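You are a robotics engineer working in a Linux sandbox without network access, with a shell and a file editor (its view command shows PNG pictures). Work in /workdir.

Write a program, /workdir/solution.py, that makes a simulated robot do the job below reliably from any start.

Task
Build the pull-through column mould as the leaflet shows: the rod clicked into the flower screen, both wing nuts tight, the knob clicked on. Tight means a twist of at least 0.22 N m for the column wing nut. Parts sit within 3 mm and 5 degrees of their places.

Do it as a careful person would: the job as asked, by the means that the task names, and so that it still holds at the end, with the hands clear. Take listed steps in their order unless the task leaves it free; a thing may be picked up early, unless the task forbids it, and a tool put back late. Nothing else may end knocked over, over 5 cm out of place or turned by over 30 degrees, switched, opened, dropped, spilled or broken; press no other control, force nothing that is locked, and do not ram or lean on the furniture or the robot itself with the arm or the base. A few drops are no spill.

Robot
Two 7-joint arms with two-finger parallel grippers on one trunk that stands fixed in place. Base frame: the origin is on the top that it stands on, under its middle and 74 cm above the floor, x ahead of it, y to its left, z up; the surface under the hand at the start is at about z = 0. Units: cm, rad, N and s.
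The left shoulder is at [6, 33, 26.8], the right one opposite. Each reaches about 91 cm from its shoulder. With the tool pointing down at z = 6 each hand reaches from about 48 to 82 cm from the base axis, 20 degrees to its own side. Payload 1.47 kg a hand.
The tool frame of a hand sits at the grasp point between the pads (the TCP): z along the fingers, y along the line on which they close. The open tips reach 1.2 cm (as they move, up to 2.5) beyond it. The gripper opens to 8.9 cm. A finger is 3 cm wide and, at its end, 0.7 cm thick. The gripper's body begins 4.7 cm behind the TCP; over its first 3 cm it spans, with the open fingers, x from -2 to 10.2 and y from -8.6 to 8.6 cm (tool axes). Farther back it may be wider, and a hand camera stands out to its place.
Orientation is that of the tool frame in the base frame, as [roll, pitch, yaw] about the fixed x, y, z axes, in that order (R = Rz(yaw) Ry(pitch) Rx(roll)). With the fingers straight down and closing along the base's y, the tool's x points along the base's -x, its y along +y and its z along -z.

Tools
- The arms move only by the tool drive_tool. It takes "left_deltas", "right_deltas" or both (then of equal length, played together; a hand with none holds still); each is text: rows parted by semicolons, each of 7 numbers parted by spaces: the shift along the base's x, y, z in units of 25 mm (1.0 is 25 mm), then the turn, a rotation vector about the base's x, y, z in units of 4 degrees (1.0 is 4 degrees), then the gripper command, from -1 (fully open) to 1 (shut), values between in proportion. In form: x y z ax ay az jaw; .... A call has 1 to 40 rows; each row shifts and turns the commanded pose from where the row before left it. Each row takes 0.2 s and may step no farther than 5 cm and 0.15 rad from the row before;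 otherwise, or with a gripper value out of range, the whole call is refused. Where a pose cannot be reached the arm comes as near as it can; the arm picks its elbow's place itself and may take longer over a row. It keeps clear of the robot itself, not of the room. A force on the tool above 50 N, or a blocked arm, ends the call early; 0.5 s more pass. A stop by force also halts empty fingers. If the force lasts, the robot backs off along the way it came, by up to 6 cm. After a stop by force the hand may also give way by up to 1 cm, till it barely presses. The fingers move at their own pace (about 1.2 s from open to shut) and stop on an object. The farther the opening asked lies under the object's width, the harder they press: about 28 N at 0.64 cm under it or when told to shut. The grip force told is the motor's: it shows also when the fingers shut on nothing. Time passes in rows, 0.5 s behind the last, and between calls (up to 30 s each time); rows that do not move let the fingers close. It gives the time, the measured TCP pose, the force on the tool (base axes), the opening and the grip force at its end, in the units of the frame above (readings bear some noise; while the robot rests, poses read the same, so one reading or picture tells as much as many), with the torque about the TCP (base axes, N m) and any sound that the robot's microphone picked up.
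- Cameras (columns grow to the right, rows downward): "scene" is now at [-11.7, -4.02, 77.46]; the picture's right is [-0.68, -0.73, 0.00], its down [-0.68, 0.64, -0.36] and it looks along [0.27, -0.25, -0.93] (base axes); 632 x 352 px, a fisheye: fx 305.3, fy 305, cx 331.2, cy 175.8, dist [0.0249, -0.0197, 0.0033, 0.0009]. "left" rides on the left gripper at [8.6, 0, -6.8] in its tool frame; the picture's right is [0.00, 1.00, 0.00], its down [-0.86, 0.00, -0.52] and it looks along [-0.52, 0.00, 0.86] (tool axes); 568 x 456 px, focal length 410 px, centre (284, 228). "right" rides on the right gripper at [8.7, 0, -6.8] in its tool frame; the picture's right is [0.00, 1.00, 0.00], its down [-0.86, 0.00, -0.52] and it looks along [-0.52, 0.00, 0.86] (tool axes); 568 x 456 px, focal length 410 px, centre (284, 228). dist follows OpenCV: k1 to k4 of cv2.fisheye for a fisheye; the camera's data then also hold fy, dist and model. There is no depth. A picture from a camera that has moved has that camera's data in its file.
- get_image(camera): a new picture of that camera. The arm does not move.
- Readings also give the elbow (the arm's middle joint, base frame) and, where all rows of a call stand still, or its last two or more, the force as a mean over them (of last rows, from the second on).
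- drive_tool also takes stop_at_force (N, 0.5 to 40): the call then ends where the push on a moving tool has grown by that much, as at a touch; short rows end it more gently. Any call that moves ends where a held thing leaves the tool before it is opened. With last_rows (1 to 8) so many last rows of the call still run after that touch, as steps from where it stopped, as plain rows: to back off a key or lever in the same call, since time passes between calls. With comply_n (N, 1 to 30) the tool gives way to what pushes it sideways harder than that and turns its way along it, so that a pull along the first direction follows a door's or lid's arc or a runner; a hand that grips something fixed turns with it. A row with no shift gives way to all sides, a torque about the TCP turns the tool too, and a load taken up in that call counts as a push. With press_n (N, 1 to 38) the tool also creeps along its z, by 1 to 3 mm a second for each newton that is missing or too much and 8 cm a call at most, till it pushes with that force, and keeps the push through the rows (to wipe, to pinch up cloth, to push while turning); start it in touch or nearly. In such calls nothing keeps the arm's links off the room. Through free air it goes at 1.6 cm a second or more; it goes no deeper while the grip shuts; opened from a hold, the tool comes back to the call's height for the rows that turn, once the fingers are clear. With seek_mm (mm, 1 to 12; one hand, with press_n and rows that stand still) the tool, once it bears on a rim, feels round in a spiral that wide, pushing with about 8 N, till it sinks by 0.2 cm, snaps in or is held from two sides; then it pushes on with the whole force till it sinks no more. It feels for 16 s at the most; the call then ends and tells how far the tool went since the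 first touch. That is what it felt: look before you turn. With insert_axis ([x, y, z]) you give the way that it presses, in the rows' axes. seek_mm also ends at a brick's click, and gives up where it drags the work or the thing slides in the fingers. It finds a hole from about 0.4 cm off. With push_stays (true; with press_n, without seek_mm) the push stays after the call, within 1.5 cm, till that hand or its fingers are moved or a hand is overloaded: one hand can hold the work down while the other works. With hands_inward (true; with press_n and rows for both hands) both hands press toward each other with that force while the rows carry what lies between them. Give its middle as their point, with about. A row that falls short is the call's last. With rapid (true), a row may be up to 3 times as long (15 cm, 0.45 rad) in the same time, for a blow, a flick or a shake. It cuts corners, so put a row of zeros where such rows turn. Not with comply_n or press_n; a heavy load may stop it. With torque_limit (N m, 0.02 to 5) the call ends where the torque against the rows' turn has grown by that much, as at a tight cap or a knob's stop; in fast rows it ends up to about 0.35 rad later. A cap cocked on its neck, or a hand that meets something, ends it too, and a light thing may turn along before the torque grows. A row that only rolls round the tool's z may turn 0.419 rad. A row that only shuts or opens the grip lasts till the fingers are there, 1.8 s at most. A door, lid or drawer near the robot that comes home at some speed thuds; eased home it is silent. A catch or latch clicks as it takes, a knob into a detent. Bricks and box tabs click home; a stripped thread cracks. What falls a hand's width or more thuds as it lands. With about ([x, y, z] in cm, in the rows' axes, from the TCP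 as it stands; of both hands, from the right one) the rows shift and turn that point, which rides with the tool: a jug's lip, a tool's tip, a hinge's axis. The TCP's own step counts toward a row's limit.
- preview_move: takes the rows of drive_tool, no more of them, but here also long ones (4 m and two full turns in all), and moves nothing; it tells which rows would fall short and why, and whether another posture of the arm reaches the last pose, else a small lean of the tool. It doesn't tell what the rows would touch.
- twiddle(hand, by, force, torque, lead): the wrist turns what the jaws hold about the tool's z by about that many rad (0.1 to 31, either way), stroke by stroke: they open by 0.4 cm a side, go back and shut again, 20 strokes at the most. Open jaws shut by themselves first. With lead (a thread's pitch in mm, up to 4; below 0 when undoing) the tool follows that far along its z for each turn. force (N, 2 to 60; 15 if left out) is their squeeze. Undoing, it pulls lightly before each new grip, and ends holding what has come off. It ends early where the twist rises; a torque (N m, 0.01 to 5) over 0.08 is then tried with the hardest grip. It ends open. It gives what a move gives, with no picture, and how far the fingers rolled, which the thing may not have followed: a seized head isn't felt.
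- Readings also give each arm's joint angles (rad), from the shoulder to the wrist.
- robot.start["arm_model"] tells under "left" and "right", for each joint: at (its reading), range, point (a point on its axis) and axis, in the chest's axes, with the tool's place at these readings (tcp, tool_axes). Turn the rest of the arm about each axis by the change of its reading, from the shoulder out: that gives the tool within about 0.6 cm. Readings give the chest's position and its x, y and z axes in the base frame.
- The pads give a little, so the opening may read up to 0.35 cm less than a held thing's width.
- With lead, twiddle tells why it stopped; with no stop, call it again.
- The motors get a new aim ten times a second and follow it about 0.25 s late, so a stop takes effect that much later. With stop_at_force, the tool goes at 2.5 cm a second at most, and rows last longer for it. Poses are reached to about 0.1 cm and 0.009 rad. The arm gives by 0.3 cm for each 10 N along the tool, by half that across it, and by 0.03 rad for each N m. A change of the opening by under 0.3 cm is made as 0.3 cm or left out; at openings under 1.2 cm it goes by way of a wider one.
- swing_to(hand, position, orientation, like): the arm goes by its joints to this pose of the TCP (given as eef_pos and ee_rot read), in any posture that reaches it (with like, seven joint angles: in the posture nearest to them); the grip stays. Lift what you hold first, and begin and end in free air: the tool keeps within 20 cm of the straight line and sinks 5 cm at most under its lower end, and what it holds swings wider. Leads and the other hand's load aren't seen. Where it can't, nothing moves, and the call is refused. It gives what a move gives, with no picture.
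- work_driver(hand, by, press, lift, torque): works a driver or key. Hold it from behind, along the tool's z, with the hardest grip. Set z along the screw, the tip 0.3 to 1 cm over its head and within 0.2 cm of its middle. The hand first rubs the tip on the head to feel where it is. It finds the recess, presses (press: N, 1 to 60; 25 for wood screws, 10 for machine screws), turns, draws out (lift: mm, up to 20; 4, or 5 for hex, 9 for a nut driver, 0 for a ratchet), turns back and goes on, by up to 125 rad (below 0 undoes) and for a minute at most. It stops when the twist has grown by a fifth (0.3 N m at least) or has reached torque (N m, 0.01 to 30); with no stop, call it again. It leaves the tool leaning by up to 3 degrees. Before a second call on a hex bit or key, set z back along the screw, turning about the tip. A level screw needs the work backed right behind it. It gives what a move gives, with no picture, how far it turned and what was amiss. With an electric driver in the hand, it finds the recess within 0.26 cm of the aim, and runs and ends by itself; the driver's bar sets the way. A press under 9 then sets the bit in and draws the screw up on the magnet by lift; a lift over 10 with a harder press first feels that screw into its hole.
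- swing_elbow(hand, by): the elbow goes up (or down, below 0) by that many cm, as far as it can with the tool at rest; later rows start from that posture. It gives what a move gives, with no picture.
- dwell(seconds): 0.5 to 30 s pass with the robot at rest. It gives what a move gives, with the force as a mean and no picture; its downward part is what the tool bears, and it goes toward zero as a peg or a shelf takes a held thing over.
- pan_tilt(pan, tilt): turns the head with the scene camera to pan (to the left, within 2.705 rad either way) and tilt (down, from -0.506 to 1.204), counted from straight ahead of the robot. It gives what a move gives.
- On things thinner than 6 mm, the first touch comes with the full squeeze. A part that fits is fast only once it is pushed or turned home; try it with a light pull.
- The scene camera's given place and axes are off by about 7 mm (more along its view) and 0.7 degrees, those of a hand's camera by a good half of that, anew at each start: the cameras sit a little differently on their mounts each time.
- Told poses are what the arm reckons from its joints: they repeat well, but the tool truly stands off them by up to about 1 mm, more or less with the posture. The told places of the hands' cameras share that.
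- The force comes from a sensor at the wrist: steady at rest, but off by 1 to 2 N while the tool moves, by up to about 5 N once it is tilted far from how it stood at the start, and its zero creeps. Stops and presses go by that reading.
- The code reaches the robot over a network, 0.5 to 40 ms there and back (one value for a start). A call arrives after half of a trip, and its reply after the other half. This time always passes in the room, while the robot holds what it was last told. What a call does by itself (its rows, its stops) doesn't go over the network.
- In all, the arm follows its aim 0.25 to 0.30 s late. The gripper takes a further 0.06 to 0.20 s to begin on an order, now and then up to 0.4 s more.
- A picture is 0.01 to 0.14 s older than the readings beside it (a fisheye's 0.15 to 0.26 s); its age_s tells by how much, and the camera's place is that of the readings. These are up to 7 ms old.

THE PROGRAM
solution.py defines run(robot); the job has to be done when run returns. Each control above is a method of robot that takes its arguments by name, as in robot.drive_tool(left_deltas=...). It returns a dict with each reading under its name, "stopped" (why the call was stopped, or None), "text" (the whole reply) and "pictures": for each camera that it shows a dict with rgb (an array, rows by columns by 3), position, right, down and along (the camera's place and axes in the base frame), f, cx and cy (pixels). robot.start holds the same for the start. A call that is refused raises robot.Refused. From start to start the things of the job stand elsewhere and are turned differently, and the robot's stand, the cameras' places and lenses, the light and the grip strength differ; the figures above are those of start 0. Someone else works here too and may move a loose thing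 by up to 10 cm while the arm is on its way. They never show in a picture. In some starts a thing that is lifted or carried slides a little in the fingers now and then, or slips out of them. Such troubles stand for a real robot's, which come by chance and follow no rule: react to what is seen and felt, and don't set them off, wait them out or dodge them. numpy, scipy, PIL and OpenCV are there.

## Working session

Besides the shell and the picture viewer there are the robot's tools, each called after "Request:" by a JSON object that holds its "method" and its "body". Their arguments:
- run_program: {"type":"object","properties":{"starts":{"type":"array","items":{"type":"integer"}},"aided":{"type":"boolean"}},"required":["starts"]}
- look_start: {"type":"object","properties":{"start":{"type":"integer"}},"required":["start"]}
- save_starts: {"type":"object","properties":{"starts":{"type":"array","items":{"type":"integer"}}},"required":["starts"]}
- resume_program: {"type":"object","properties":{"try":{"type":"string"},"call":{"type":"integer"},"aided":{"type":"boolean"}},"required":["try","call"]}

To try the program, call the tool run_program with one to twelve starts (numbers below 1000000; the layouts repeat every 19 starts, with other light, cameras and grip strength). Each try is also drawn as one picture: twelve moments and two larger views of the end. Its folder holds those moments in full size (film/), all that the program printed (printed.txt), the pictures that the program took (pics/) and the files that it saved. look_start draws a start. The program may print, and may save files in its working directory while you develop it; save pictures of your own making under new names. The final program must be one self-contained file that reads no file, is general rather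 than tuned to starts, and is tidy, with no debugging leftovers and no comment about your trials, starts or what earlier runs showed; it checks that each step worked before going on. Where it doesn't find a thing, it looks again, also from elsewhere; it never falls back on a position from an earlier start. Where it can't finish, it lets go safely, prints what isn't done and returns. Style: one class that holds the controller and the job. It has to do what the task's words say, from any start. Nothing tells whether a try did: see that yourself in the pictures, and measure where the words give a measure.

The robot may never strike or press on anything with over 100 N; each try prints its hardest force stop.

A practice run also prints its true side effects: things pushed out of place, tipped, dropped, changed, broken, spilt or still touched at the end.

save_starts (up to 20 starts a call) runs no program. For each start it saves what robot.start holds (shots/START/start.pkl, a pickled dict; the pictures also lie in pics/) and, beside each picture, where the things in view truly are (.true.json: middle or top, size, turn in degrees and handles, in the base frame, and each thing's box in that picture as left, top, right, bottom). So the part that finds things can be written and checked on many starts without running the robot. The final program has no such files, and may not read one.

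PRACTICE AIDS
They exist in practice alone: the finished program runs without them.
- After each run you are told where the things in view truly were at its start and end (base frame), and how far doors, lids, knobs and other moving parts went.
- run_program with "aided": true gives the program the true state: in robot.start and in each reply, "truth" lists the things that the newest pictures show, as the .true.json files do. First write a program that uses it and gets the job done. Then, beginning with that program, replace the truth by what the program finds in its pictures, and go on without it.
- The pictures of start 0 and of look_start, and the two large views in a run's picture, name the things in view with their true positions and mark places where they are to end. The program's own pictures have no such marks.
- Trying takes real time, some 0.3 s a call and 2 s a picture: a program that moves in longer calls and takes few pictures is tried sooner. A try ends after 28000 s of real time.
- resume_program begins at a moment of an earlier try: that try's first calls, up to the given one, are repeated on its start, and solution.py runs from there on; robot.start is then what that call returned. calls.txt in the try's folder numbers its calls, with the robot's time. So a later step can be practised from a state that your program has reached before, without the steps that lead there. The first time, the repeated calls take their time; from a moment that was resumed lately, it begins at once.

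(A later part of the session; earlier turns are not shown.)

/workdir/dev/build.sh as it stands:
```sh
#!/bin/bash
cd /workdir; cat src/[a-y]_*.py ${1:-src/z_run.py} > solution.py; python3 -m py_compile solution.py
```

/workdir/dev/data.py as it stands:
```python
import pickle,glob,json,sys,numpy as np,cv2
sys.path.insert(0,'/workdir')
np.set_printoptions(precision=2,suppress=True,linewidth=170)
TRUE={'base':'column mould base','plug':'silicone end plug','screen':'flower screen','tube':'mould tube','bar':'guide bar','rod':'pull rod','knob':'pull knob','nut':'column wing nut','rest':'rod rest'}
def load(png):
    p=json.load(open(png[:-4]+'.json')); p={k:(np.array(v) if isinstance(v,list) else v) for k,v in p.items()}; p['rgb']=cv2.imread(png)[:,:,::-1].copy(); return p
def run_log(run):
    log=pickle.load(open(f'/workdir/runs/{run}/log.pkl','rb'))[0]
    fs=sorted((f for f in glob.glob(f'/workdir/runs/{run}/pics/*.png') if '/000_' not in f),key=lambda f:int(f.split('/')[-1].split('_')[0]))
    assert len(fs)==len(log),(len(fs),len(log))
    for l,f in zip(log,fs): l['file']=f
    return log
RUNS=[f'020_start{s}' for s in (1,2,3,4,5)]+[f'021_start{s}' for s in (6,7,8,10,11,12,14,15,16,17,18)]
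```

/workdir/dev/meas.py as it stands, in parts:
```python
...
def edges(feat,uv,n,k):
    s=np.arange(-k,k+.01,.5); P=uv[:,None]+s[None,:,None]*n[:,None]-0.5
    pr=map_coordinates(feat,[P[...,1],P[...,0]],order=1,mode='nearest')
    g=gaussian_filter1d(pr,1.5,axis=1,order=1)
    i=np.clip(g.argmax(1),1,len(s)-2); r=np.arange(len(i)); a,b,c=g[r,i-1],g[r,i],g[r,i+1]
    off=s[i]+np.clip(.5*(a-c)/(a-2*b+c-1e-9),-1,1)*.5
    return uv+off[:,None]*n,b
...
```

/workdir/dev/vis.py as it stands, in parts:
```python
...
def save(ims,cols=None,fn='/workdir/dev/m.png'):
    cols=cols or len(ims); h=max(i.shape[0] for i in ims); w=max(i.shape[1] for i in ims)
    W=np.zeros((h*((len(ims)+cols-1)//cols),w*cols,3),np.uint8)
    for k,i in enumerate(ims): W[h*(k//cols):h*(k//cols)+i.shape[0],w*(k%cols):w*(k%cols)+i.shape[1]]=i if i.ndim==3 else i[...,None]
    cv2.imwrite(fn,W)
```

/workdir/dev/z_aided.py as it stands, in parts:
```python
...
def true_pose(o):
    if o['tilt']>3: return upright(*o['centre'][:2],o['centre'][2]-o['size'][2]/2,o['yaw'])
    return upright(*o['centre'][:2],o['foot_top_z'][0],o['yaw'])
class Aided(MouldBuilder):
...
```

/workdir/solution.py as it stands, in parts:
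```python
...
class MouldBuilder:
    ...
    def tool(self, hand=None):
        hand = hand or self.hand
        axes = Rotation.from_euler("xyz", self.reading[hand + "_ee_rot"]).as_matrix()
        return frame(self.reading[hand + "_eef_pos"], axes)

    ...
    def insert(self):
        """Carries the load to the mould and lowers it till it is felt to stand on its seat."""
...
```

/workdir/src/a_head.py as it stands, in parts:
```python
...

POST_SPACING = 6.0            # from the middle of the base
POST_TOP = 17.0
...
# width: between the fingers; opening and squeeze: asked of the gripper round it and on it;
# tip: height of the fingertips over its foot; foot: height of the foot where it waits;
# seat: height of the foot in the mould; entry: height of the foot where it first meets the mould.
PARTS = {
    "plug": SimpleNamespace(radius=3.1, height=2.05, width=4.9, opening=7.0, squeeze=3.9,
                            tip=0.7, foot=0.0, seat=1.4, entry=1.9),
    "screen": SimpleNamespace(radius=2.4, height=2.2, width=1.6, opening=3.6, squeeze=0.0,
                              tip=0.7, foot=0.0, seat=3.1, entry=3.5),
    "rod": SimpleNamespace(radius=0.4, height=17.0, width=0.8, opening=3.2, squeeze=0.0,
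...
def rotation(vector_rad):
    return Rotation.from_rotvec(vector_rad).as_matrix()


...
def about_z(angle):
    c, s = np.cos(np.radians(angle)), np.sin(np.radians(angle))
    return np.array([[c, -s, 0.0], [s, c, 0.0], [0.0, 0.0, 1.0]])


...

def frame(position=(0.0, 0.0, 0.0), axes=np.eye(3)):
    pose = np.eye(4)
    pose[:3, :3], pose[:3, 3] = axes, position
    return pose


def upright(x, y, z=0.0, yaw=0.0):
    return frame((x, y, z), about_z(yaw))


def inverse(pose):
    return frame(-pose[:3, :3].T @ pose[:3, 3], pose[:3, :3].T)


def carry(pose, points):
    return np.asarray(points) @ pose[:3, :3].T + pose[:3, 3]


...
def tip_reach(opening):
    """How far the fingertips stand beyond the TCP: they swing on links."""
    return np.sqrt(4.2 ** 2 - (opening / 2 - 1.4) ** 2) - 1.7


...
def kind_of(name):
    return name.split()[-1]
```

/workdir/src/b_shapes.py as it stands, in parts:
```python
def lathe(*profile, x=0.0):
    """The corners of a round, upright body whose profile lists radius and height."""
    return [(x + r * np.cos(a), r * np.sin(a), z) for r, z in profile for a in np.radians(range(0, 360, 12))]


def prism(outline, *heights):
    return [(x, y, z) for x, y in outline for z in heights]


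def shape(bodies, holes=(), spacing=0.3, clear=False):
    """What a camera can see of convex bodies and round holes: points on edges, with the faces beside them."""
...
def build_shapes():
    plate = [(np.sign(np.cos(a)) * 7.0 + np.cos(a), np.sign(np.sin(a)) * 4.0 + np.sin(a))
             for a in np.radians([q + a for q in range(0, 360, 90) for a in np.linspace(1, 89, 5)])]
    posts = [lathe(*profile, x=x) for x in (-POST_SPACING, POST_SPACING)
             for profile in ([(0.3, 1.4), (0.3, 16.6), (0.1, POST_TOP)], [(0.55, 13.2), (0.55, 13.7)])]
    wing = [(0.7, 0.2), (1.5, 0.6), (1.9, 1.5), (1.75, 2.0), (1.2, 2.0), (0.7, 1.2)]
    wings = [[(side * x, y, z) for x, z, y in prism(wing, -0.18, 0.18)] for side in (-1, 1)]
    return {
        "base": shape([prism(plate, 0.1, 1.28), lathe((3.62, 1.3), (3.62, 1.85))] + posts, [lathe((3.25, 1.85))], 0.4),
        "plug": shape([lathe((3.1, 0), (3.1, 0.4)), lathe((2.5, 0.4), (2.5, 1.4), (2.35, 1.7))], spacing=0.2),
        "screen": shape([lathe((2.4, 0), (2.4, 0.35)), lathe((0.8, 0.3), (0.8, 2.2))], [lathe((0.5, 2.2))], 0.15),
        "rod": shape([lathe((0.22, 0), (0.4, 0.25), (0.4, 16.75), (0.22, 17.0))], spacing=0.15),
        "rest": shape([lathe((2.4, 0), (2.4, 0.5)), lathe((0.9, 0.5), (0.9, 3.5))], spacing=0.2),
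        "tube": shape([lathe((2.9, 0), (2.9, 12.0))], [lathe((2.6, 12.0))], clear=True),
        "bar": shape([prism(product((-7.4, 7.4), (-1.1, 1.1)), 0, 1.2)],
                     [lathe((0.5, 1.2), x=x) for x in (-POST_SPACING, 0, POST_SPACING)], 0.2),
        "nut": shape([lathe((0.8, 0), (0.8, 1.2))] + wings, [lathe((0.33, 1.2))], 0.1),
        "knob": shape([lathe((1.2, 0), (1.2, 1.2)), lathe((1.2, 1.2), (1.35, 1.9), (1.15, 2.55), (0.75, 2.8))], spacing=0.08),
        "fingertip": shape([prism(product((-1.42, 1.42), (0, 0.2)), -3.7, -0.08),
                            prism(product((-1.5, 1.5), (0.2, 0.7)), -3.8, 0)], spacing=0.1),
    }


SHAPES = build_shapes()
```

View /workdir/dev/m.png

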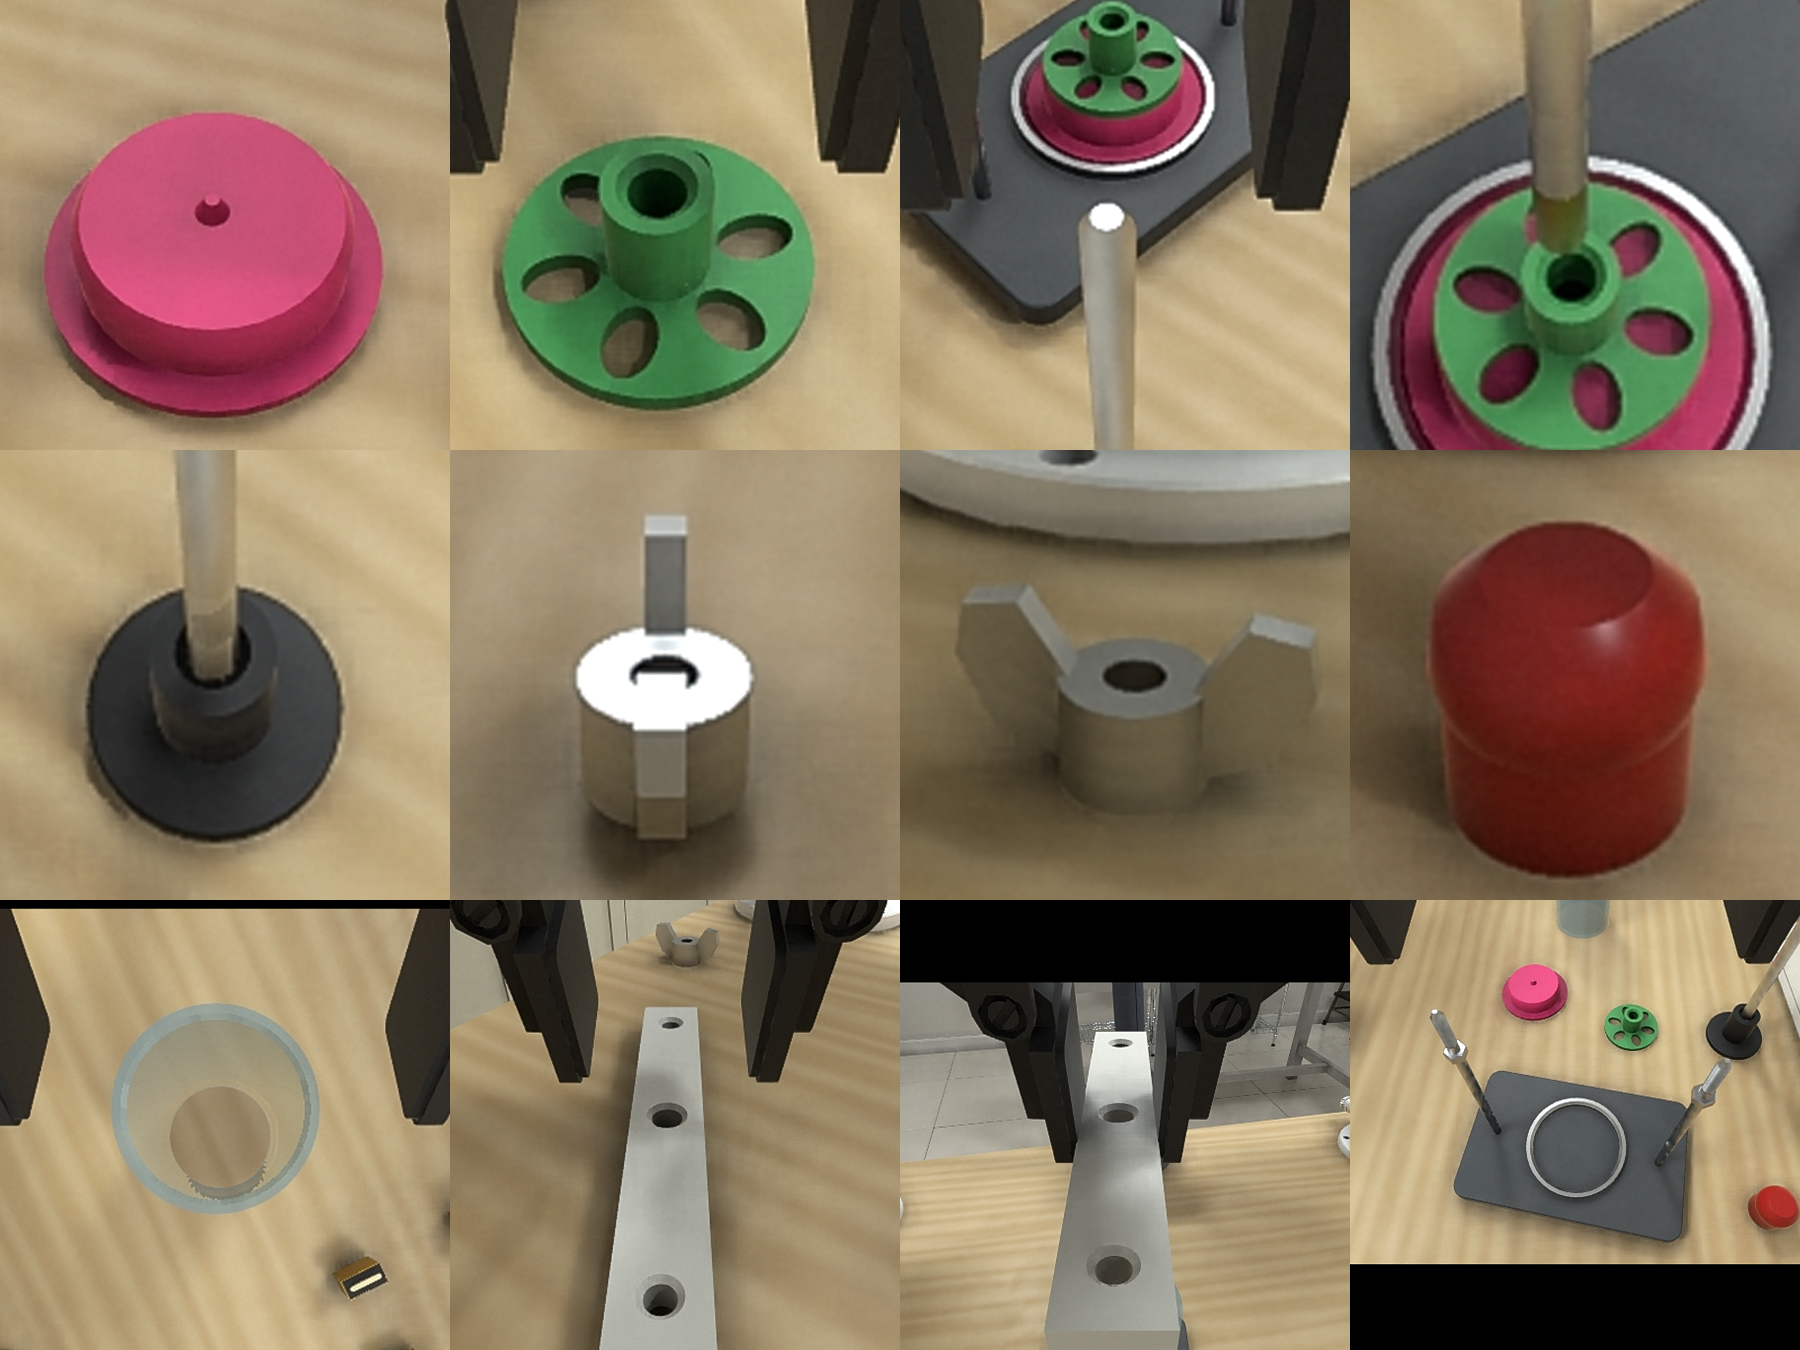

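```bash
cd /workdir && cat > src/b_sight.py <<'E'
def camera_pose(picture):
    axes = Rotation.from_matrix(np.c_[picture["right"], picture["down"], picture["along"]]).as_matrix()
    return frame(picture["position"], axes)


def nudge(change):
    """The pose that six numbers stand for: a shift, then a rotation vector in degrees."""
    return frame(change[:3], rotation(np.radians(change[3:])))


def picture_features(rgb):
    """Tones (log brightness, warmth and magenta) and edges (the squared slope, as a complex number)."""
    soft = cv2.GaussianBlur(rgb.astype(np.float32), (0, 0), 0.8)
    mixer = np.float32([(1 / 3, 1 / 3, 1 / 3), (1, 0, -1), (0.5, -1, 0.5)]).T
    mixed = soft @ mixer
    level = cv2.GaussianBlur(mixed[..., 0], (0, 0), 6.0) + 20.0
    slope = (cv2.Sobel(mixed, -1, 1, 0) + 1j * cv2.Sobel(mixed, -1, 0, 1)) / (8 * level[..., None])
    return np.log(soft + 8.0) @ mixer, (slope ** 2).sum(-1)


def project(view, points):
    """Where points (base frame) show in a view, as column + row * 1j."""
    x, y, z = np.moveaxis(carry(inverse(view.tool @ view.mount), points), -1, 0)
    return view.centre + view.focal * (x + 1j * y) / np.maximum(z, 1e-3)


def inside(view, pixels, margin=2):
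    rows, columns = view.edges.shape
    return (np.minimum(pixels.real, columns - 1 - pixels.real) > margin) & (np.minimum(pixels.imag, rows - 1 - pixels.imag) > margin)


def lookup(image, pixels):
    rows = np.clip(pixels.imag + 0.5, 0, image.shape[0] - 1).astype(int)
    return image[rows, np.clip(pixels.real + 0.5, 0, image.shape[1] - 1).astype(int)]


def hidden(points, eye, covers):
    """Which points the covers (pairs of kind and pose) hide from the eye."""
    result = np.zeros(len(points), bool)
    for kind, pose in covers:
        local = carry(inverse(pose), points)
        sight = carry(inverse(pose), eye) - local
        for walls in SHAPES[kind].walls:
            rate = sight @ walls[:, :3].T + 1e-9
            crossing = -(local @ walls[:, :3].T + walls[:, 3] + 0.02) / rate
            result |= np.where(rate < 0, crossing, 0).max(1, initial=0) < np.where(rate > 0, crossing, 1).min(1, initial=1)
    return result


def outline(view, kind, pose, covers=()):
    """The edge points of a thing that show in a view, with their pixels and the direction across each edge."""
    model, eye = SHAPES[kind], (view.tool @ view.mount)[:3, 3]
    facing = np.einsum("nfi,ni->nf", model.normals, carry(inverse(pose), eye) - model.points) > 0
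    shown = (facing[:, 0] != facing[:, 1]) | (model.sharp & (facing[:, 0] | model.clear))
    points = carry(pose, model.points[shown])
    pixels = project(view, points)
    along = project(view, points + 0.01 * model.tangents[shown] @ pose[:3, :3].T) - pixels
    shown = inside(view, pixels) & ~hidden(points, eye, [(kind, pose), *covers])
    return points[shown], pixels[shown], 1j * np.exp(1j * np.angle(along[shown]))


def pixel_rates(view, points, pivot):
    """How the pixels of points move with each of the six numbers of a nudge about the pivot."""
    local = carry(inverse(pivot), points)
    return 100 * np.stack([project(view, carry(pivot @ nudge(0.01 * e), local)) - project(view, points) for e in np.eye(6)], 1)


def edge_directions(view, blur):
    """The edges of a view with the strong ones cut down to size one, spread over blur pixels."""
    even = view.edges / (np.abs(view.edges) + FAINT_EDGE ** 2)
    return cv2.GaussianBlur(even.real, (0, 0), blur) + 1j * cv2.GaussianBlur(even.imag, (0, 0), blur)


def match(views, kind, pose, reach, covers=(), pivot=np.eye(4)):
    """Tries nudges of a pose, up to reach either way, and gives the pose whose edges show best."""
    reach = np.array(reach, float)
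    count = (25, 25, 13, 7, 5, 3)[np.count_nonzero(reach) - 1]
    for _ in range(5):
        tries = np.array(list(product(*[np.linspace(-r, r, count) if r else [0.0] for r in reach])))
        scores, finest = -1e-3 * np.abs(tries).sum(1), np.inf
        for view in views:
            points, pixels, across = outline(view, kind, pose, [*view.covers, *covers])
            if len(points) > 5:
                few = slice(None, None, len(points) // 200 + 1)
                rates = pixel_rates(view, points[few], pose @ pivot)
                step = np.max(np.abs(rates).mean(0) * reach) * 2 / (count - 1)
                seen = lookup(edge_directions(view, max(0.7, 0.4 * step)), pixels[few] + tries @ rates.T)
                scores += (seen / across[few] ** 2).real.mean(1) * len(points)
                finest = min(finest, step)
        pose = pose @ pivot @ nudge(tries[scores.argmax()]) @ inverse(pivot)
        reach *= min(0.6, 4 / (count - 1))
        if finest < 2.0:
            break
    return pose


def edge_offsets(view, kind, pose, covers):
    """For each edge point of a thing: the direction across, how far the picture's edge lies off, how clear it is."""
    points, pixels, across = outline(view, kind, pose, covers)
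    steps = np.linspace(-3.5, 3.5, 15)
    line = pixels[:, None] + steps * across[:, None]
    seen = ndimage.map_coordinates(view.edges, [line.imag, line.real], order=1) / across[:, None] ** 2
    strength = np.sqrt(np.maximum(seen.real - np.abs(seen.imag), 0))
    before, at, after = strength[:, :-2], strength[:, 1:-1], strength[:, 2:]
    peaks = (at >= before) & (at > after)
    offsets = steps[1:-1] + peaks * 0.25 * (before - after) / (before - 2 * at + after - 1e-9)
    clarity = peaks * at ** 2 / (at ** 2 + FAINT_EDGE ** 2)
    best = np.arange(len(points)), (clarity * np.exp(-(offsets / 3) ** 2)).argmax(1)
    return points, across, offsets[best], clarity[best]


def solve(rates, offsets, clarity, spread, so_far=0.0):
    """The change that best explains the offsets, with outliers discounted and the whole change held to its spread."""
    change, rates = np.zeros(len(spread)), rates * spread
    for tolerance in (2.0, 1.5, 1.0, 0.7, 0.7):
        weights = 0.1 * clarity / (1 + ((offsets - rates @ change) / tolerance) ** 2) ** 2
        change = np.linalg.solve(rates.T * weights @ rates + np.eye(len(spread)),
                                 rates.T @ (weights * offsets) - so_far / np.maximum(spread, 1e-9))
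    return change * spread


def refine(views, kind, pose, spread, covers=(), pivot=np.eye(4)):
    """Fits a pose to the edges close by; also gives the share of the thing's edges that were found."""
    total = np.zeros(6)
    for _ in range(4):
        rows = []
        for view in views:
            points, across, offsets, clarity = edge_offsets(view, kind, pose, [*view.covers, *covers])
            rows.append(np.c_[(pixel_rates(view, points, pose @ pivot) / across[:, None]).real, offsets, clarity])
        rows = np.vstack(rows)
        change = solve(rows[:, :6], rows[:, 6], rows[:, 7], np.array(spread, float), total)
        pose, total = pose @ pivot @ nudge(change) @ inverse(pivot), total + change
    return pose, np.sum(rows[:, 7] * (np.abs(rows[:, 6]) < 1.5)) / (len(rows) + 10)


E
sed -i 's/^POST_SPACING = 6.0 /FAINT_EDGE = 0.035            # change of brightness or colour from one pixel to the next\n\nPOST_SPACING = 6.0 /' src/a_head.py
python3 - <<'E'
s=open('src/b_shapes.py').read()
s=s.replace('''                            prism(product((-1.5, 1.5), (0.2, 0.7)), -3.8, 0)], spacing=0.1),
''','''                            prism(product((-1.5, 1.5), (0.2, 0.7)), -3.8, 0)], spacing=0.1),
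        "finger": shape([prism(product((-1.6, 1.6), (0, 0.8)), -4.0, 0.1), prism(product((-1.6, 1.6), (0, 1.5)), -4.0, -1.1),
                         prism(product((-1.7, 1.7), (0.2, 3.3)), -7.0, -3.6)], spacing=3.0),
''')
open('src/b_shapes.py','w').write(s)
E
cat > dev/v0.py <<'E'
import sys; sys.path.insert(0,'/workdir/dev')
from data import *
import solution as S
from solution import *
from vis import save
st=pickle.load(open('/workdir/shots/0/start.pkl','rb'))
def told_mount(log,hand):
    ms=[inverse(l['tool'])@camera_pose(json.load(open(l['file'][:-4]+'.json'))) for l in log if l['hand']==hand]
    return frame(np.median([m[:3,3] for m in ms],0),Rotation.from_matrix([m[:3,:3] for m in ms]).mean().as_matrix())
def fingers(tool,w):
    return [tool@frame((0,s*w/2,tip_reach(w)),about_z(90-90*s)) for s in (1,-1)]
def mkview(l,told,mount):
    p=load(l['file']); tones,edges=picture_features(p['rgb']); tool=camera_pose(p)@inverse(told)
    return SimpleNamespace(tool=tool,mount=mount,focal=p['f'],centre=p['cx']-.5+1j*(p['cy']-.5),tones=tones,edges=edges,covers=[('finger',f) for f in fingers(tool,l['w'])],rgb=p['rgb'],w=l['w'])
def truth(l,kind,near=None):
    c=[o for o in l['truth'] if o['name']==TRUE[kind]]
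    if not c: return None
    o=min(c,key=lambda o:np.linalg.norm(o['centre']-(l['tool'] if near is None else near)[:3,3]))
    h={'base':17,'rest':3.5}.get(kind) or PARTS[kind].height
    z=o['foot_top_z'][0] if o['tilt']<1 else o['centre'][2]-h/2
    return upright(*o['centre'][:2],z,o['yaw'])
def draw(view,items,half=None,size=450,gain=1.25):
    pts=[outline(view,k,p,c)[1] for k,p,c in items]; a=pts[0] if len(pts[0]) else np.array([284+228j])
    u,v=(a.real.min()+a.real.max())/2,(a.imag.min()+a.imag.max())/2; half=half or max(np.ptp(a.real),np.ptp(a.imag))*.58+4; k=size/2/half
    im=cv2.warpAffine(np.clip(view.rgb[...,::-1]*gain,0,255).astype(np.uint8),np.array([[-k,0,size/2+u*k],[0,-k,size/2+v*k]]),(size,size),flags=cv2.INTER_CUBIC)
    for a,col in zip(pts,[(0,255,255),(255,255,0),(255,0,255)]*9):
        for z in a: cv2.circle(im,(int((size/2-(z.real-u)*k)*16),int((size/2-(z.imag-v)*k)*16)),12,col,-1,cv2.LINE_AA,4)
    return im
def calibrate(views,base,use_fingers=True,verbose=False):
    mount=views[0].mount; told=mount.copy(); obs=[]
    for v in views:
        p=refine([v],'base',match([v],'base',base,(2,2,0,0,0,5)),(.5,.5,.5,1,1,1))[0]
        things=[('base',p,v.covers,None)]
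        if use_fingers:
            for _,f in v.covers:
                things.append(('fingertip',refine([SimpleNamespace(**{**vars(v),'covers':[]})],'fingertip',match([SimpleNamespace(**{**vars(v),'covers':[]})],'fingertip',f,(.9,.9,.9,0,0,0)),(.3,.3,.3,.5,.5,.5))[0],[],f))
        for kind,p,cov,f in things:
            pts,ac,off,cl=edge_offsets(v,kind,p,cov)
            obs.append((v,f,carry(inverse(p),pts),project(v,pts)+off*ac,ac,cl*(abs(off)<1.5)))
    total=np.zeros(12); spread=np.array([.4,.4,.4,.4,.4,.4,2,2,0,0,0,5])
    for it in range(8):
        rows=[]
        for v,f,loc,px,ac,cl in obs:
            P=carry(base if f is None else f,loc)
            rows.append(np.c_[(np.c_[-pixel_rates(v,P,v.tool@mount),pixel_rates(v,P,base)*(f is None),px-project(v,P)]/ac[:,None]).real,cl])
        R=np.vstack(rows); k=max(1,2**(5-it),3)
        ch=solve(R[:,:12]/k,R[:,12]/k,R[:,13]*k*k,spread,total); total+=ch
        mount[:]=mount@nudge(ch[:6]); base=base@nudge(ch[6:])
    res=[np.sqrt(np.average(r[:,12]**2,weights=r[:,13]+1e-9)) for r in rows]
    return base,total[:6],np.array(res)
E
dev/build.sh dev/z_aided.py; cat > dev/t2.py <<'E'
from v0 import *
import time
for r in RUNS[:8]:
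    log=run_log(r); told=told_mount(log,'right')
    L=[l for l in log if l['tag']=='calib' and l['hand']=='right']; b=truth(L[0],'base')
    for uf in (False,True):
        t=time.time(); mount=told.copy(); views=[mkview(l,told,mount) for l in L]
        base,c,res=calibrate(views,b@upright(.5,-.4,0,2),uf)
        print(r,c,(base-b)[:2,3],res,round(time.time()-t,1))
print(told)
save([draw(v,[('base',base,v.covers)]+[('fingertip',f,[]) for _,f in v.covers],260,900) for v in views[:2]])
E
cd dev && python3 t2.py
```

```text
020_start1 [-0.31  0.33 -0.5   0.29 -0.11 -0.03] [0.05 0.  ] [0.62 0.59 0.61 0.58] 0.3
020_start1 [-0.37  0.34 -0.35  0.41  0.01 -0.11] [0.05 0.  ] [0.7  1.13 0.93 0.64 0.56 0.72 0.73 1.29 1.02 0.63 1.33 1.17] 0.5
020_start2 [-0.01 -0.07 -0.   -0.02  0.01 -0.  ] [0.11 0.02] [0.71 0.62 0.65 0.62] 0.2
020_start2 [-0.05  0.02  0.06  0.17  0.04  0.12] [0.11 0.02] [0.7  0.85 0.94 0.64 0.58 0.63 0.8  2.21 1.9  0.64 0.85 1.02] 0.5
020_start3 [-0.22  0.15 -0.08  0.21  0.2   0.14] [ 0.13 -0.11] [0.71 0.62 0.66 0.59] 0.2
020_start3 [-0.24  0.21  0.05  0.39  0.25  0.05] [ 0.13 -0.1 ] [0.83 1.08 1.14 0.64 0.5  0.54 0.8  2.11 1.68 0.62 1.05 1.15] 0.5
020_start4 [ 0.1   0.11  0.39 -0.16  0.02 -0.01] [-0.06 -0.07] [0.65 0.61 0.57 0.61] 0.2
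020_start4 [ 0.04  0.15  0.48 -0.03  0.2  -0.22] [-0.06 -0.07] [0.72 0.91 0.87 0.61 0.68 0.74 0.64 2.48 2.36 0.67 0.8  0.84] 0.5
020_start5 [-0.02  0.33 -0.86  0.1  -0.09 -0.06] [-0.   -0.02] [0.68 0.54 0.64 0.56] 0.2
020_start5 [ 0.03  0.38 -0.7   0.29 -0.14 -0.23] [-0.   -0.02] [0.82 0.96 0.86 0.66 0.67 0.62 0.74 1.08 0.92 0.68 0.93 0.89] 0.5
021_start6 [0.31 0.7  0.35 0.18 0.19 0.04] [-0.13  0.04] [0.71 0.6  0.72 0.74] 0.2
021_start6 [0.32 0.71 0.55 0.32 0.09 0.32] [-0.13  0.04] [1.09 0.99 1.25 0.66 0.74 0.76 0.78 1.8  2.12 0.85 0.98 1.19] 0.5
021_start7 [ 0.31  0.29 -0.4  -0.01  0.16  0.02] [ 0.04 -0.08] [0.69 0.68 0.62 0.63] 0.2
021_start7 [ 0.25  0.29 -0.22  0.1   0.3  -0.12] [ 0.04 -0.08] [0.84 0.94 1.12 0.79 0.62 0.67 0.83 1.09 1.07 0.68 0.97 1.29] 0.5
021_start8 [-0.    0.35 -0.92 -0.12 -0.14 -0.11] [-0.12 -0.  ] [2.2  0.75 0.78 1.34] 0.2
021_start8 [-0.03  0.48 -0.84  0.13 -0.18  0.21] [-0.13 -0.01] [2.36 0.8  0.91 0.77 0.75 0.75 0.84 1.36 1.36 1.28 0.86 0.98] 0.5
[[ 0.   -0.86 -0.52  8.62]
 [ 1.    0.   -0.    0.02]
 [ 0.   -0.52  0.86 -6.74]
 [ 0.    0.    0.    1.  ]]
```

View /workdir/dev/m.png

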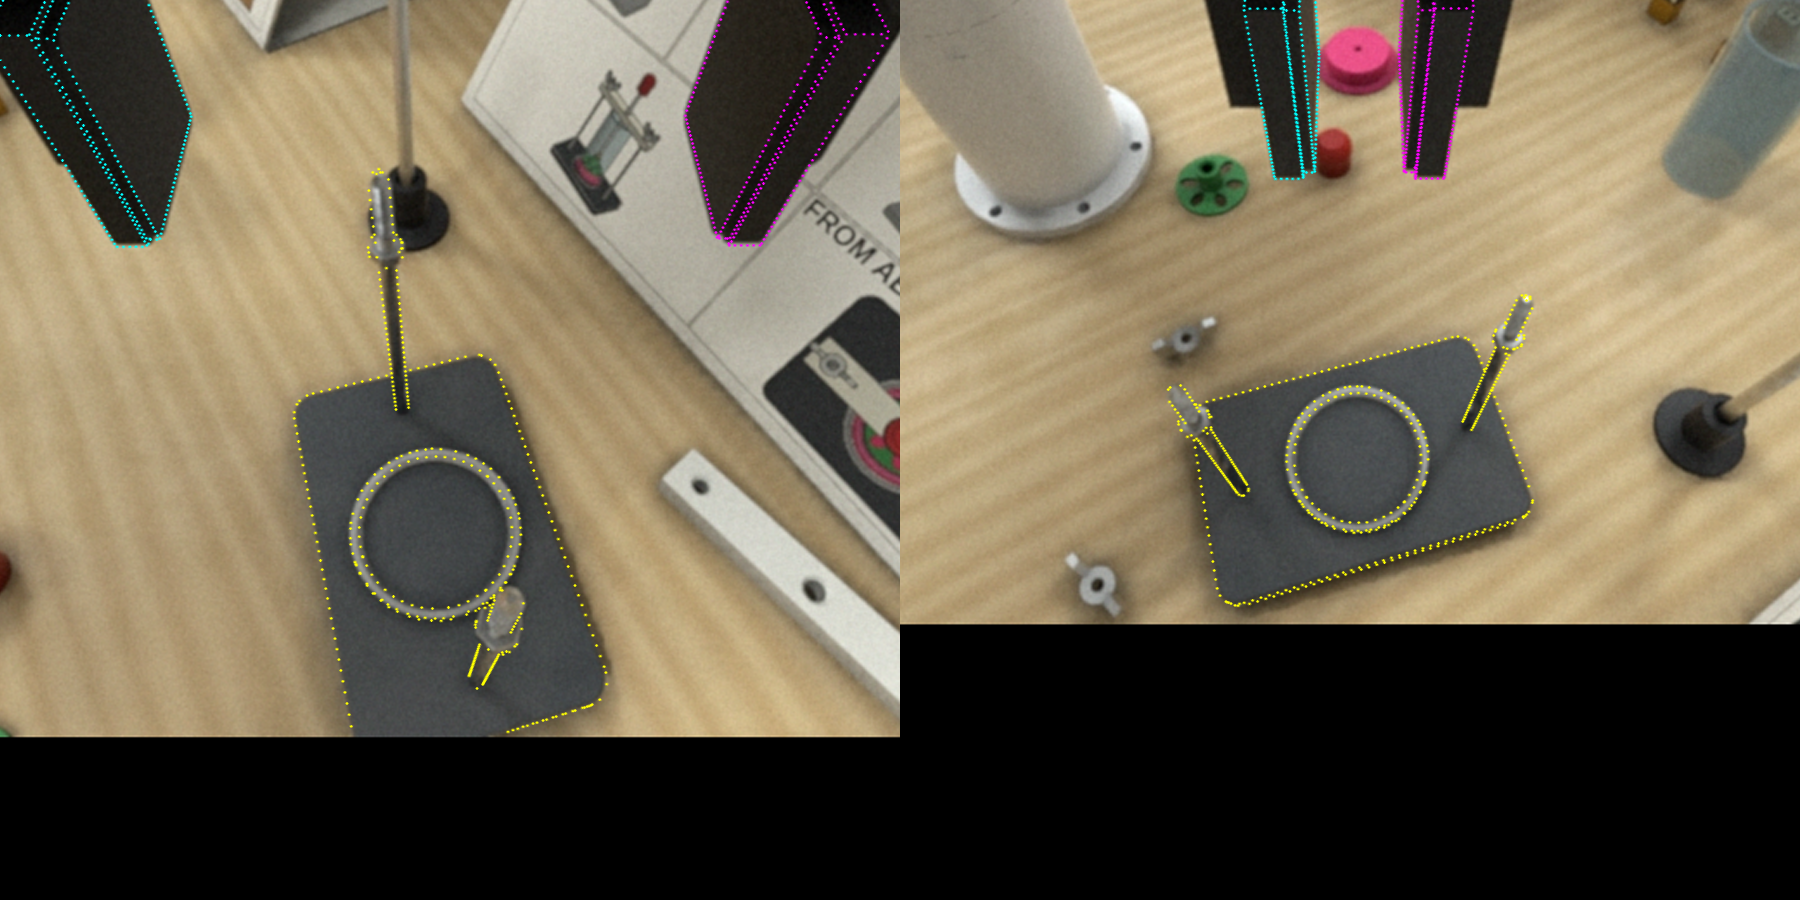

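```bash
cd /workdir/dev && cat > t3.py <<'E'
from v0 import *
cal={}
for r in RUNS:
  log=run_log(r)
  for h in ('right','left'):
    L=[l for l in log if l['tag']=='calib' and l['hand']==h]
    if not L: continue
    told=told_mount(log,h); b=truth(L[0],'base'); mount=told.copy(); views=[mkview(l,told,mount) for l in L]
    base,c,res=calibrate(views,b@upright(.5,-.4,0,2),False)
    base,c2,res=calibrate(views,base,False)
    out=[]
    for v in views[1:]:
        u=SimpleNamespace(**{**vars(v),'covers':[]})
        d=[carry(inverse(v.tool),refine([u],'fingertip',match([u],'fingertip',f,(.3,.3,.3,0,0,0)),(.3,.3,.3,0,0,0))[0][:3,3])-carry(inverse(v.tool),f[:3,3]) for _,f in v.covers]
        out.append(np.r_[np.mean(d,0),d[0][1]-d[1][1]])
    print(r[9:],h[0],c+c2,res,*[np.round(o*100).astype(int) for o in out]); cal[r,h]=(told,mount,base)
pickle.dump(cal,open('/tmp/cal.pkl','wb'))
E
python3 t3.py
cat > t4.py <<'E'
from v0 import *
cal=pickle.load(open('/tmp/cal.pkl','rb')); ims=[]
def show(r,l,kind):
    told,mount,_=cal[r,l['hand']]; v=mkview(l,told,mount); t=truth(l,kind); yaw=kind in('base','bar','nut')
    p,s=refine([v],kind,match([v],kind,t,(.3,.3,0,0,0,3*yaw)),(.3,.3,0.05,0,0,3*yaw)); print(kind,(p-t)[:3,3],round(s,2))
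    ims.append(draw(v,[(kind,p,v.covers)]))
A,B,C='020_start3','020_start4','021_start18'; a=run_log(A); b=run_log(B); c=run_log(C)
show(A,a[11],'plug'); show(A,a[17],'screen'); show(A,a[23],'rod'); show(A,a[23],'rest'); show(A,a[46],'nut'); show(B,[l for l in b if l['name']=='second nut'][0],'nut'); show(A,a[54],'nut'); show(C,[l for l in c if l['name']=='knob'][0],'knob')
show(A,a[29],'tube'); show(A,a[36],'bar'); show(A,a[9],'base'); show(A,a[16],'base')
save(ims,4)
E
python3 t4.py
```

```text
1 r [-0.31  0.35 -0.51  0.33 -0.11 -0.03] [0.6  0.61 0.6  0.58] [-7  2  0  3] [ 14   0 -31  -8] [ 26   1 -27 -25]
1 l [-0.16  0.35 -0.32  0.07  0.01  0.02] [0.65 0.55 0.62 0.64] [-14   3   4   6] [  8   2 -29  -6] [ 24   3 -28 -27]
2 r [-0.01 -0.07 -0.   -0.02  0.01 -0.  ] [0.71 0.62 0.65 0.62] [-2  4  4  4] [ 23   5 -28  -9] [ 26   3 -17 -21]
3 r [-0.23  0.16 -0.08  0.23  0.21  0.15] [0.7  0.62 0.68 0.59] [  7  -1 -11   0] [ 23   0 -36 -11] [ 31  -1 -28 -28]
3 l [ 0.02  0.08  0.29 -0.2  -0.14 -0.11] [0.77 0.66 0.58 0.72] [ 2 -1 -9  2] [ 22   0 -37  -9] [ 31   1 -30 -28]
4 r [ 0.09  0.1   0.41 -0.17  0.03 -0.01] [0.68 0.6  0.58 0.6 ] [ 2  1 -7  1] [ 20   0 -33 -10] [ 29  -1 -27 -29]
4 l [-0.24  0.19 -0.54 -0.27  0.32  0.26] [0.54 0.64 0.63 0.64] [-8  0 10  5] [ 20  -1 -30  -8] [ 27  -1 -22 -27]
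5 r [-0.02  0.36 -0.88  0.13 -0.1  -0.07] [0.68 0.59 0.64 0.58] [-1 -6 -1  4] [ 15  -6 -30  -5] [ 27  -4 -29 -20]
6 r [0.31 0.73 0.35 0.22 0.2  0.03] [0.71 0.6  0.7  0.75] [  1   4 -14   3] [ 15   6 -39  -7] [ 25   7 -35 -25]
7 r [ 0.31  0.3  -0.42 -0.01  0.17  0.03] [0.68 0.7  0.6  0.63] [-3  2 -6  2] [ 17   2 -36  -9] [ 27   4 -32 -23]
8 r [-0.    0.44 -1.04 -0.08 -0.14 -0.12] [0.67 0.64 0.67 0.62] [-12   5   8   8] [ 10   7 -28   1] [ 28   7 -29 -20]
10 r [ 0.19 -0.37  0.08 -0.19  0.25  0.08] [0.64 0.6  0.67 0.63] [ 11   1 -15   0] [ 30   2 -37 -13] [ 34   2 -27 -25]
11 r [-0.03  0.25  0.29  0.09 -0.05 -0.08] [0.69 0.61 0.68 0.61] [ 3 -5 -4  0] [ 24  -5 -33 -13] [ 32  -6 -27 -30]
12 r [-0.2  -0.09 -0.08 -0.58  0.2   0.13] [0.59 0.69 0.56 0.66] [ 8 -1 -4  1] [ 27   0 -32 -11] [ 34   0 -23 -28]
12 l [ 0.33  0.18 -0.09 -0.4  -0.19 -0.15] [0.68 0.66 0.7  0.58] [ 3  1 -6  3] [ 24   0 -35 -10] [ 31   0 -28 -27]
14 r [ 0.29  0.01  0.35  0.04 -0.13 -0.15] [0.66 0.56 0.69 0.62] [-3  5 -3  3] [ 13   8 -28  -6] [ 23  11 -23 -20]
15 r [-0.06  0.02  0.56  0.   -0.04  0.  ] [0.63 0.59 0.57 0.57] [-1  1  0  2] [ 24   2 -31 -11] [ 30   8 -22 -22]
16 r [-0.02  0.2   0.29  0.05 -0.16 -0.11] [0.68 0.57 0.67 0.56] [-2 -2 -3  3] [ 20  -1 -32  -8] [ 31   0 -28 -26]
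17 r [ 0.45  0.02 -0.27 -0.07 -0.03 -0.12] [0.67 0.62 0.65 0.57] [ -1   3 -11   4] [ 18   4 -36  -4] [ 29   5 -31 -24]
18 r [-0.09  0.08 -0.12  0.08  0.04  0.07] [0.66 0.6  0.6  0.65] [ 2  2 -6  4] [ 19   3 -32  -5] [ 28   4 -25 -28]
plug [ 0.06 -0.05 -0.  ] 0.52
screen [ 0.04 -0.12 -0.02] 0.8
rod [ 0.1  -0.06 -0.  ] 0.72
rest [ 0.17 -0.05 -0.  ] 0.59
nut [ 0.06 -0.08  0.01] 0.6
nut [ 0.   -0.02 -0.  ] 0.48
nut [ 0.06 -0.11  0.  ] 0.59
knob [0.07 0.05 0.  ] 0.51
tube [ 0.1  -0.08  0.01] 0.36
bar [ 0.09 -0.05  0.02] 0.8
base [ 0.13 -0.11 -0.  ] 0.75
base [ 0.1  -0.08  0.01] 0.71
```

View /workdir/dev/m.png

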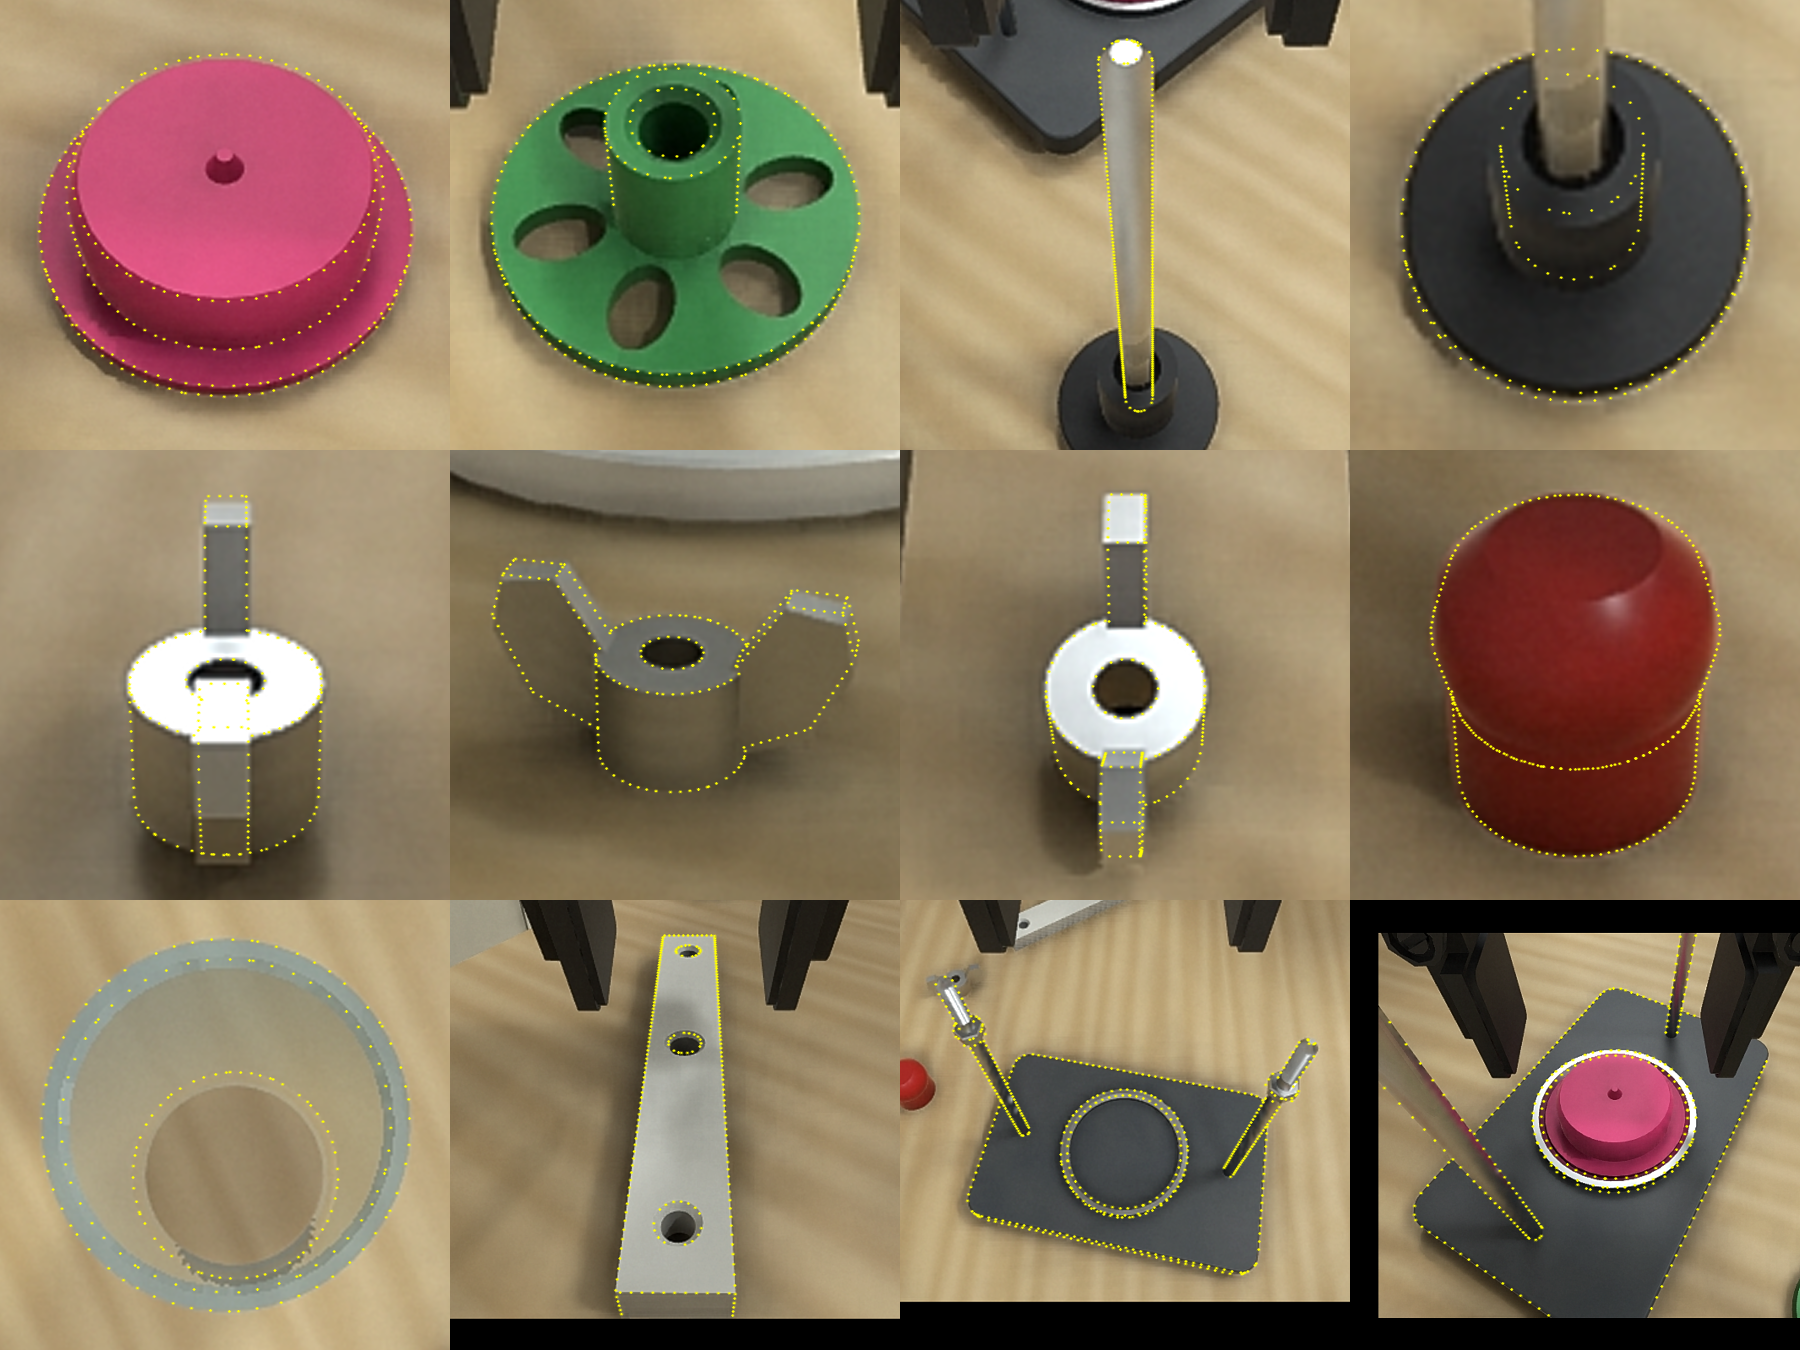

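```bash
cd /workdir/dev && cat > tune.py <<'E'
from v0 import *
cal=pickle.load(open('/tmp/cal.pkl','rb'))
def plate(L,W,c): return [(np.sign(np.cos(a))*(L-c)+c*np.cos(a),np.sign(np.sin(a))*(W-c)+c*np.sin(a)) for a in np.radians([q+a for q in range(0,360,90) for a in np.linspace(1,89,5)])]
def wings(w,t): return [[(s*x,y,z) for x,z,y in prism(w,-t,t)] for s in(-1,1)]
M={
'plug':(lambda a,b,c,d,e,f:shape([lathe((a,0),(a,b)),lathe((c,b),(c,d),(e,f))],[lathe((e,f))],spacing=.2),[3.1,.35,2.45,1.0,2.25,1.7]),
'screen':(lambda a,b,c,d,e:shape([lathe((a,0),(a,b)),lathe((c,b),(c,2.2))],[lathe((d,2.2))],.15),[2.4,.35,.8,.6,0]),
'tube':(lambda a,b,c:shape([lathe((a,0),(a,12))],[lathe((b,12)),lathe((c,0))],clear=True),[2.9,2.5,2.65]),
'bar':(lambda a,b,c,d:shape([prism(product((-a,a),(-b,b)),0,1.2)],[lathe((c if x else d,1.2),x=x) for x in(-6,0,6)],.2),[7.4,1.1,.5,.6]),
'nut':(lambda a,b,c,t,x1,z1,x2,z2,x3,x4:shape([lathe((a,0),(a,b))]+wings([(.7,.2),(x1,z1),(x2,z2),(x3,2),(x4,2),(.7,b)],t),[lathe((c,b))],.1),[.8,1.2,.33,.18,1.5,.6,1.9,1.5,1.75,1.2]),
'knob':(lambda a,b,c,d,e,f,g:shape([lathe((a,0),(a,b)),lathe((a,b),(c,d),(e,f),(g,2.8))],spacing=.08),[1.22,1.2,1.35,1.9,1.15,2.55,.75]),
'rest':(lambda a,b,c:shape([lathe((a,0),(a,b)),lathe((c,b),(c,3.5))],spacing=.2),[2.4,.5,1.0]),
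'rod':(lambda a,b,c:shape([lathe((.22,0),(a,.3),(a,b),(c,17))],spacing=.15),[.4,16.7,.22]),
'base':(lambda c,z0,z1,ro,zr,ri,pr,cr,cz,tz:shape([prism(plate(8,5,c),z0,z1),lathe((ro,z1),(ro,zr))]+[lathe(*p,x=x) for x in(-6,6) for p in([(pr,1.4),(pr,tz),(.1,17)],[(cr,cz),(cr,13.7)])],[lathe((ri,zr))],.4),[1,.1,1.28,3.62,1.85,3.25,.3,.55,13.2,16.6]),
}
for kind in sys.argv[1:]:
    f,x=M[kind]; x=np.array(x,float); D=[]
    for r in RUNS:
        L=[l for l in run_log(r) if (l['tag']=='calib' if kind=='base' else l['tag']=='locate' and kind_of(l['name'])==kind.replace('rest','rod') and truth(l,kind) is not None and truth(l,kind)[2,3]<.7)]
        for l in L[-2:]:
            told,mount,_=cal[r,l['hand']]; v=mkview(l,told,mount); v.tones=v.rgb=None; t=truth(l,kind); yaw=kind in('base','bar','nut')
            if kind in('rod','rest'): o={'rod':'rest','rest':'rod'}[kind]; v.covers.append((o,upright(*t[:2,3],.5*(o=='rod'))))
            D.append([v,match([v],kind,t,(.3,.3,0,0,0,3*yaw))])
    def score(x):
        SHAPES[kind]=f(*x); s=[]
        for v,p in D:
            _,_,o,c=edge_offsets(v,kind,p,v.covers); s.append(np.sum(c*np.exp(-o**2/2))/(len(c)+5))
        return np.mean(s)
    s0=score(x)
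    for step in (.08,.04,.02):
        SHAPES[kind]=f(*x)
        for d in D: d[1]=refine([d[0]],kind,d[1],(.3,.3,.03,0,0,3*yaw))[0]
        best=score(x)
        for i in range(len(x)):
            for sg in (1,-1):
                for k in range(4):
                    y=x.copy(); y[i]+=sg*step; s=score(y)
                    if s>best+5e-4: best,x=s,y
                    else: break
    print(kind,round(s0,3),round(best,3),x,flush=True)
E
(timeout 550 python3 tune.py plug screen tube bar rest rod knob & timeout 550 python3 tune.py nut base; wait)
```

```text
nut 0.541 0.658 [0.8  1.2  0.33 0.22 1.62 0.68 1.82 1.5  1.69 1.2 ]
plug 0.556 0.674 [3.1  0.33 2.47 1.08 2.29 1.66]
screen 0.679 0.734 [2.4  0.37 0.8  0.56 0.  ]
tube 0.302 0.469 [2.9  2.46 2.51]
bar 0.702 0.802 [7.4  1.1  0.5  0.62]
base 0.628 0.678 [ 1.    0.42  1.2   3.62  1.85  3.33  0.28  0.55 13.28 16.62]
rest 0.356 0.477 [2.4  0.36 1.1 ]
rod 0.72 0.73 [ 0.4  16.66  0.22]
knob 0.474 0.619 [1.22 1.38 1.33 1.94 1.17 2.51 0.83]
```

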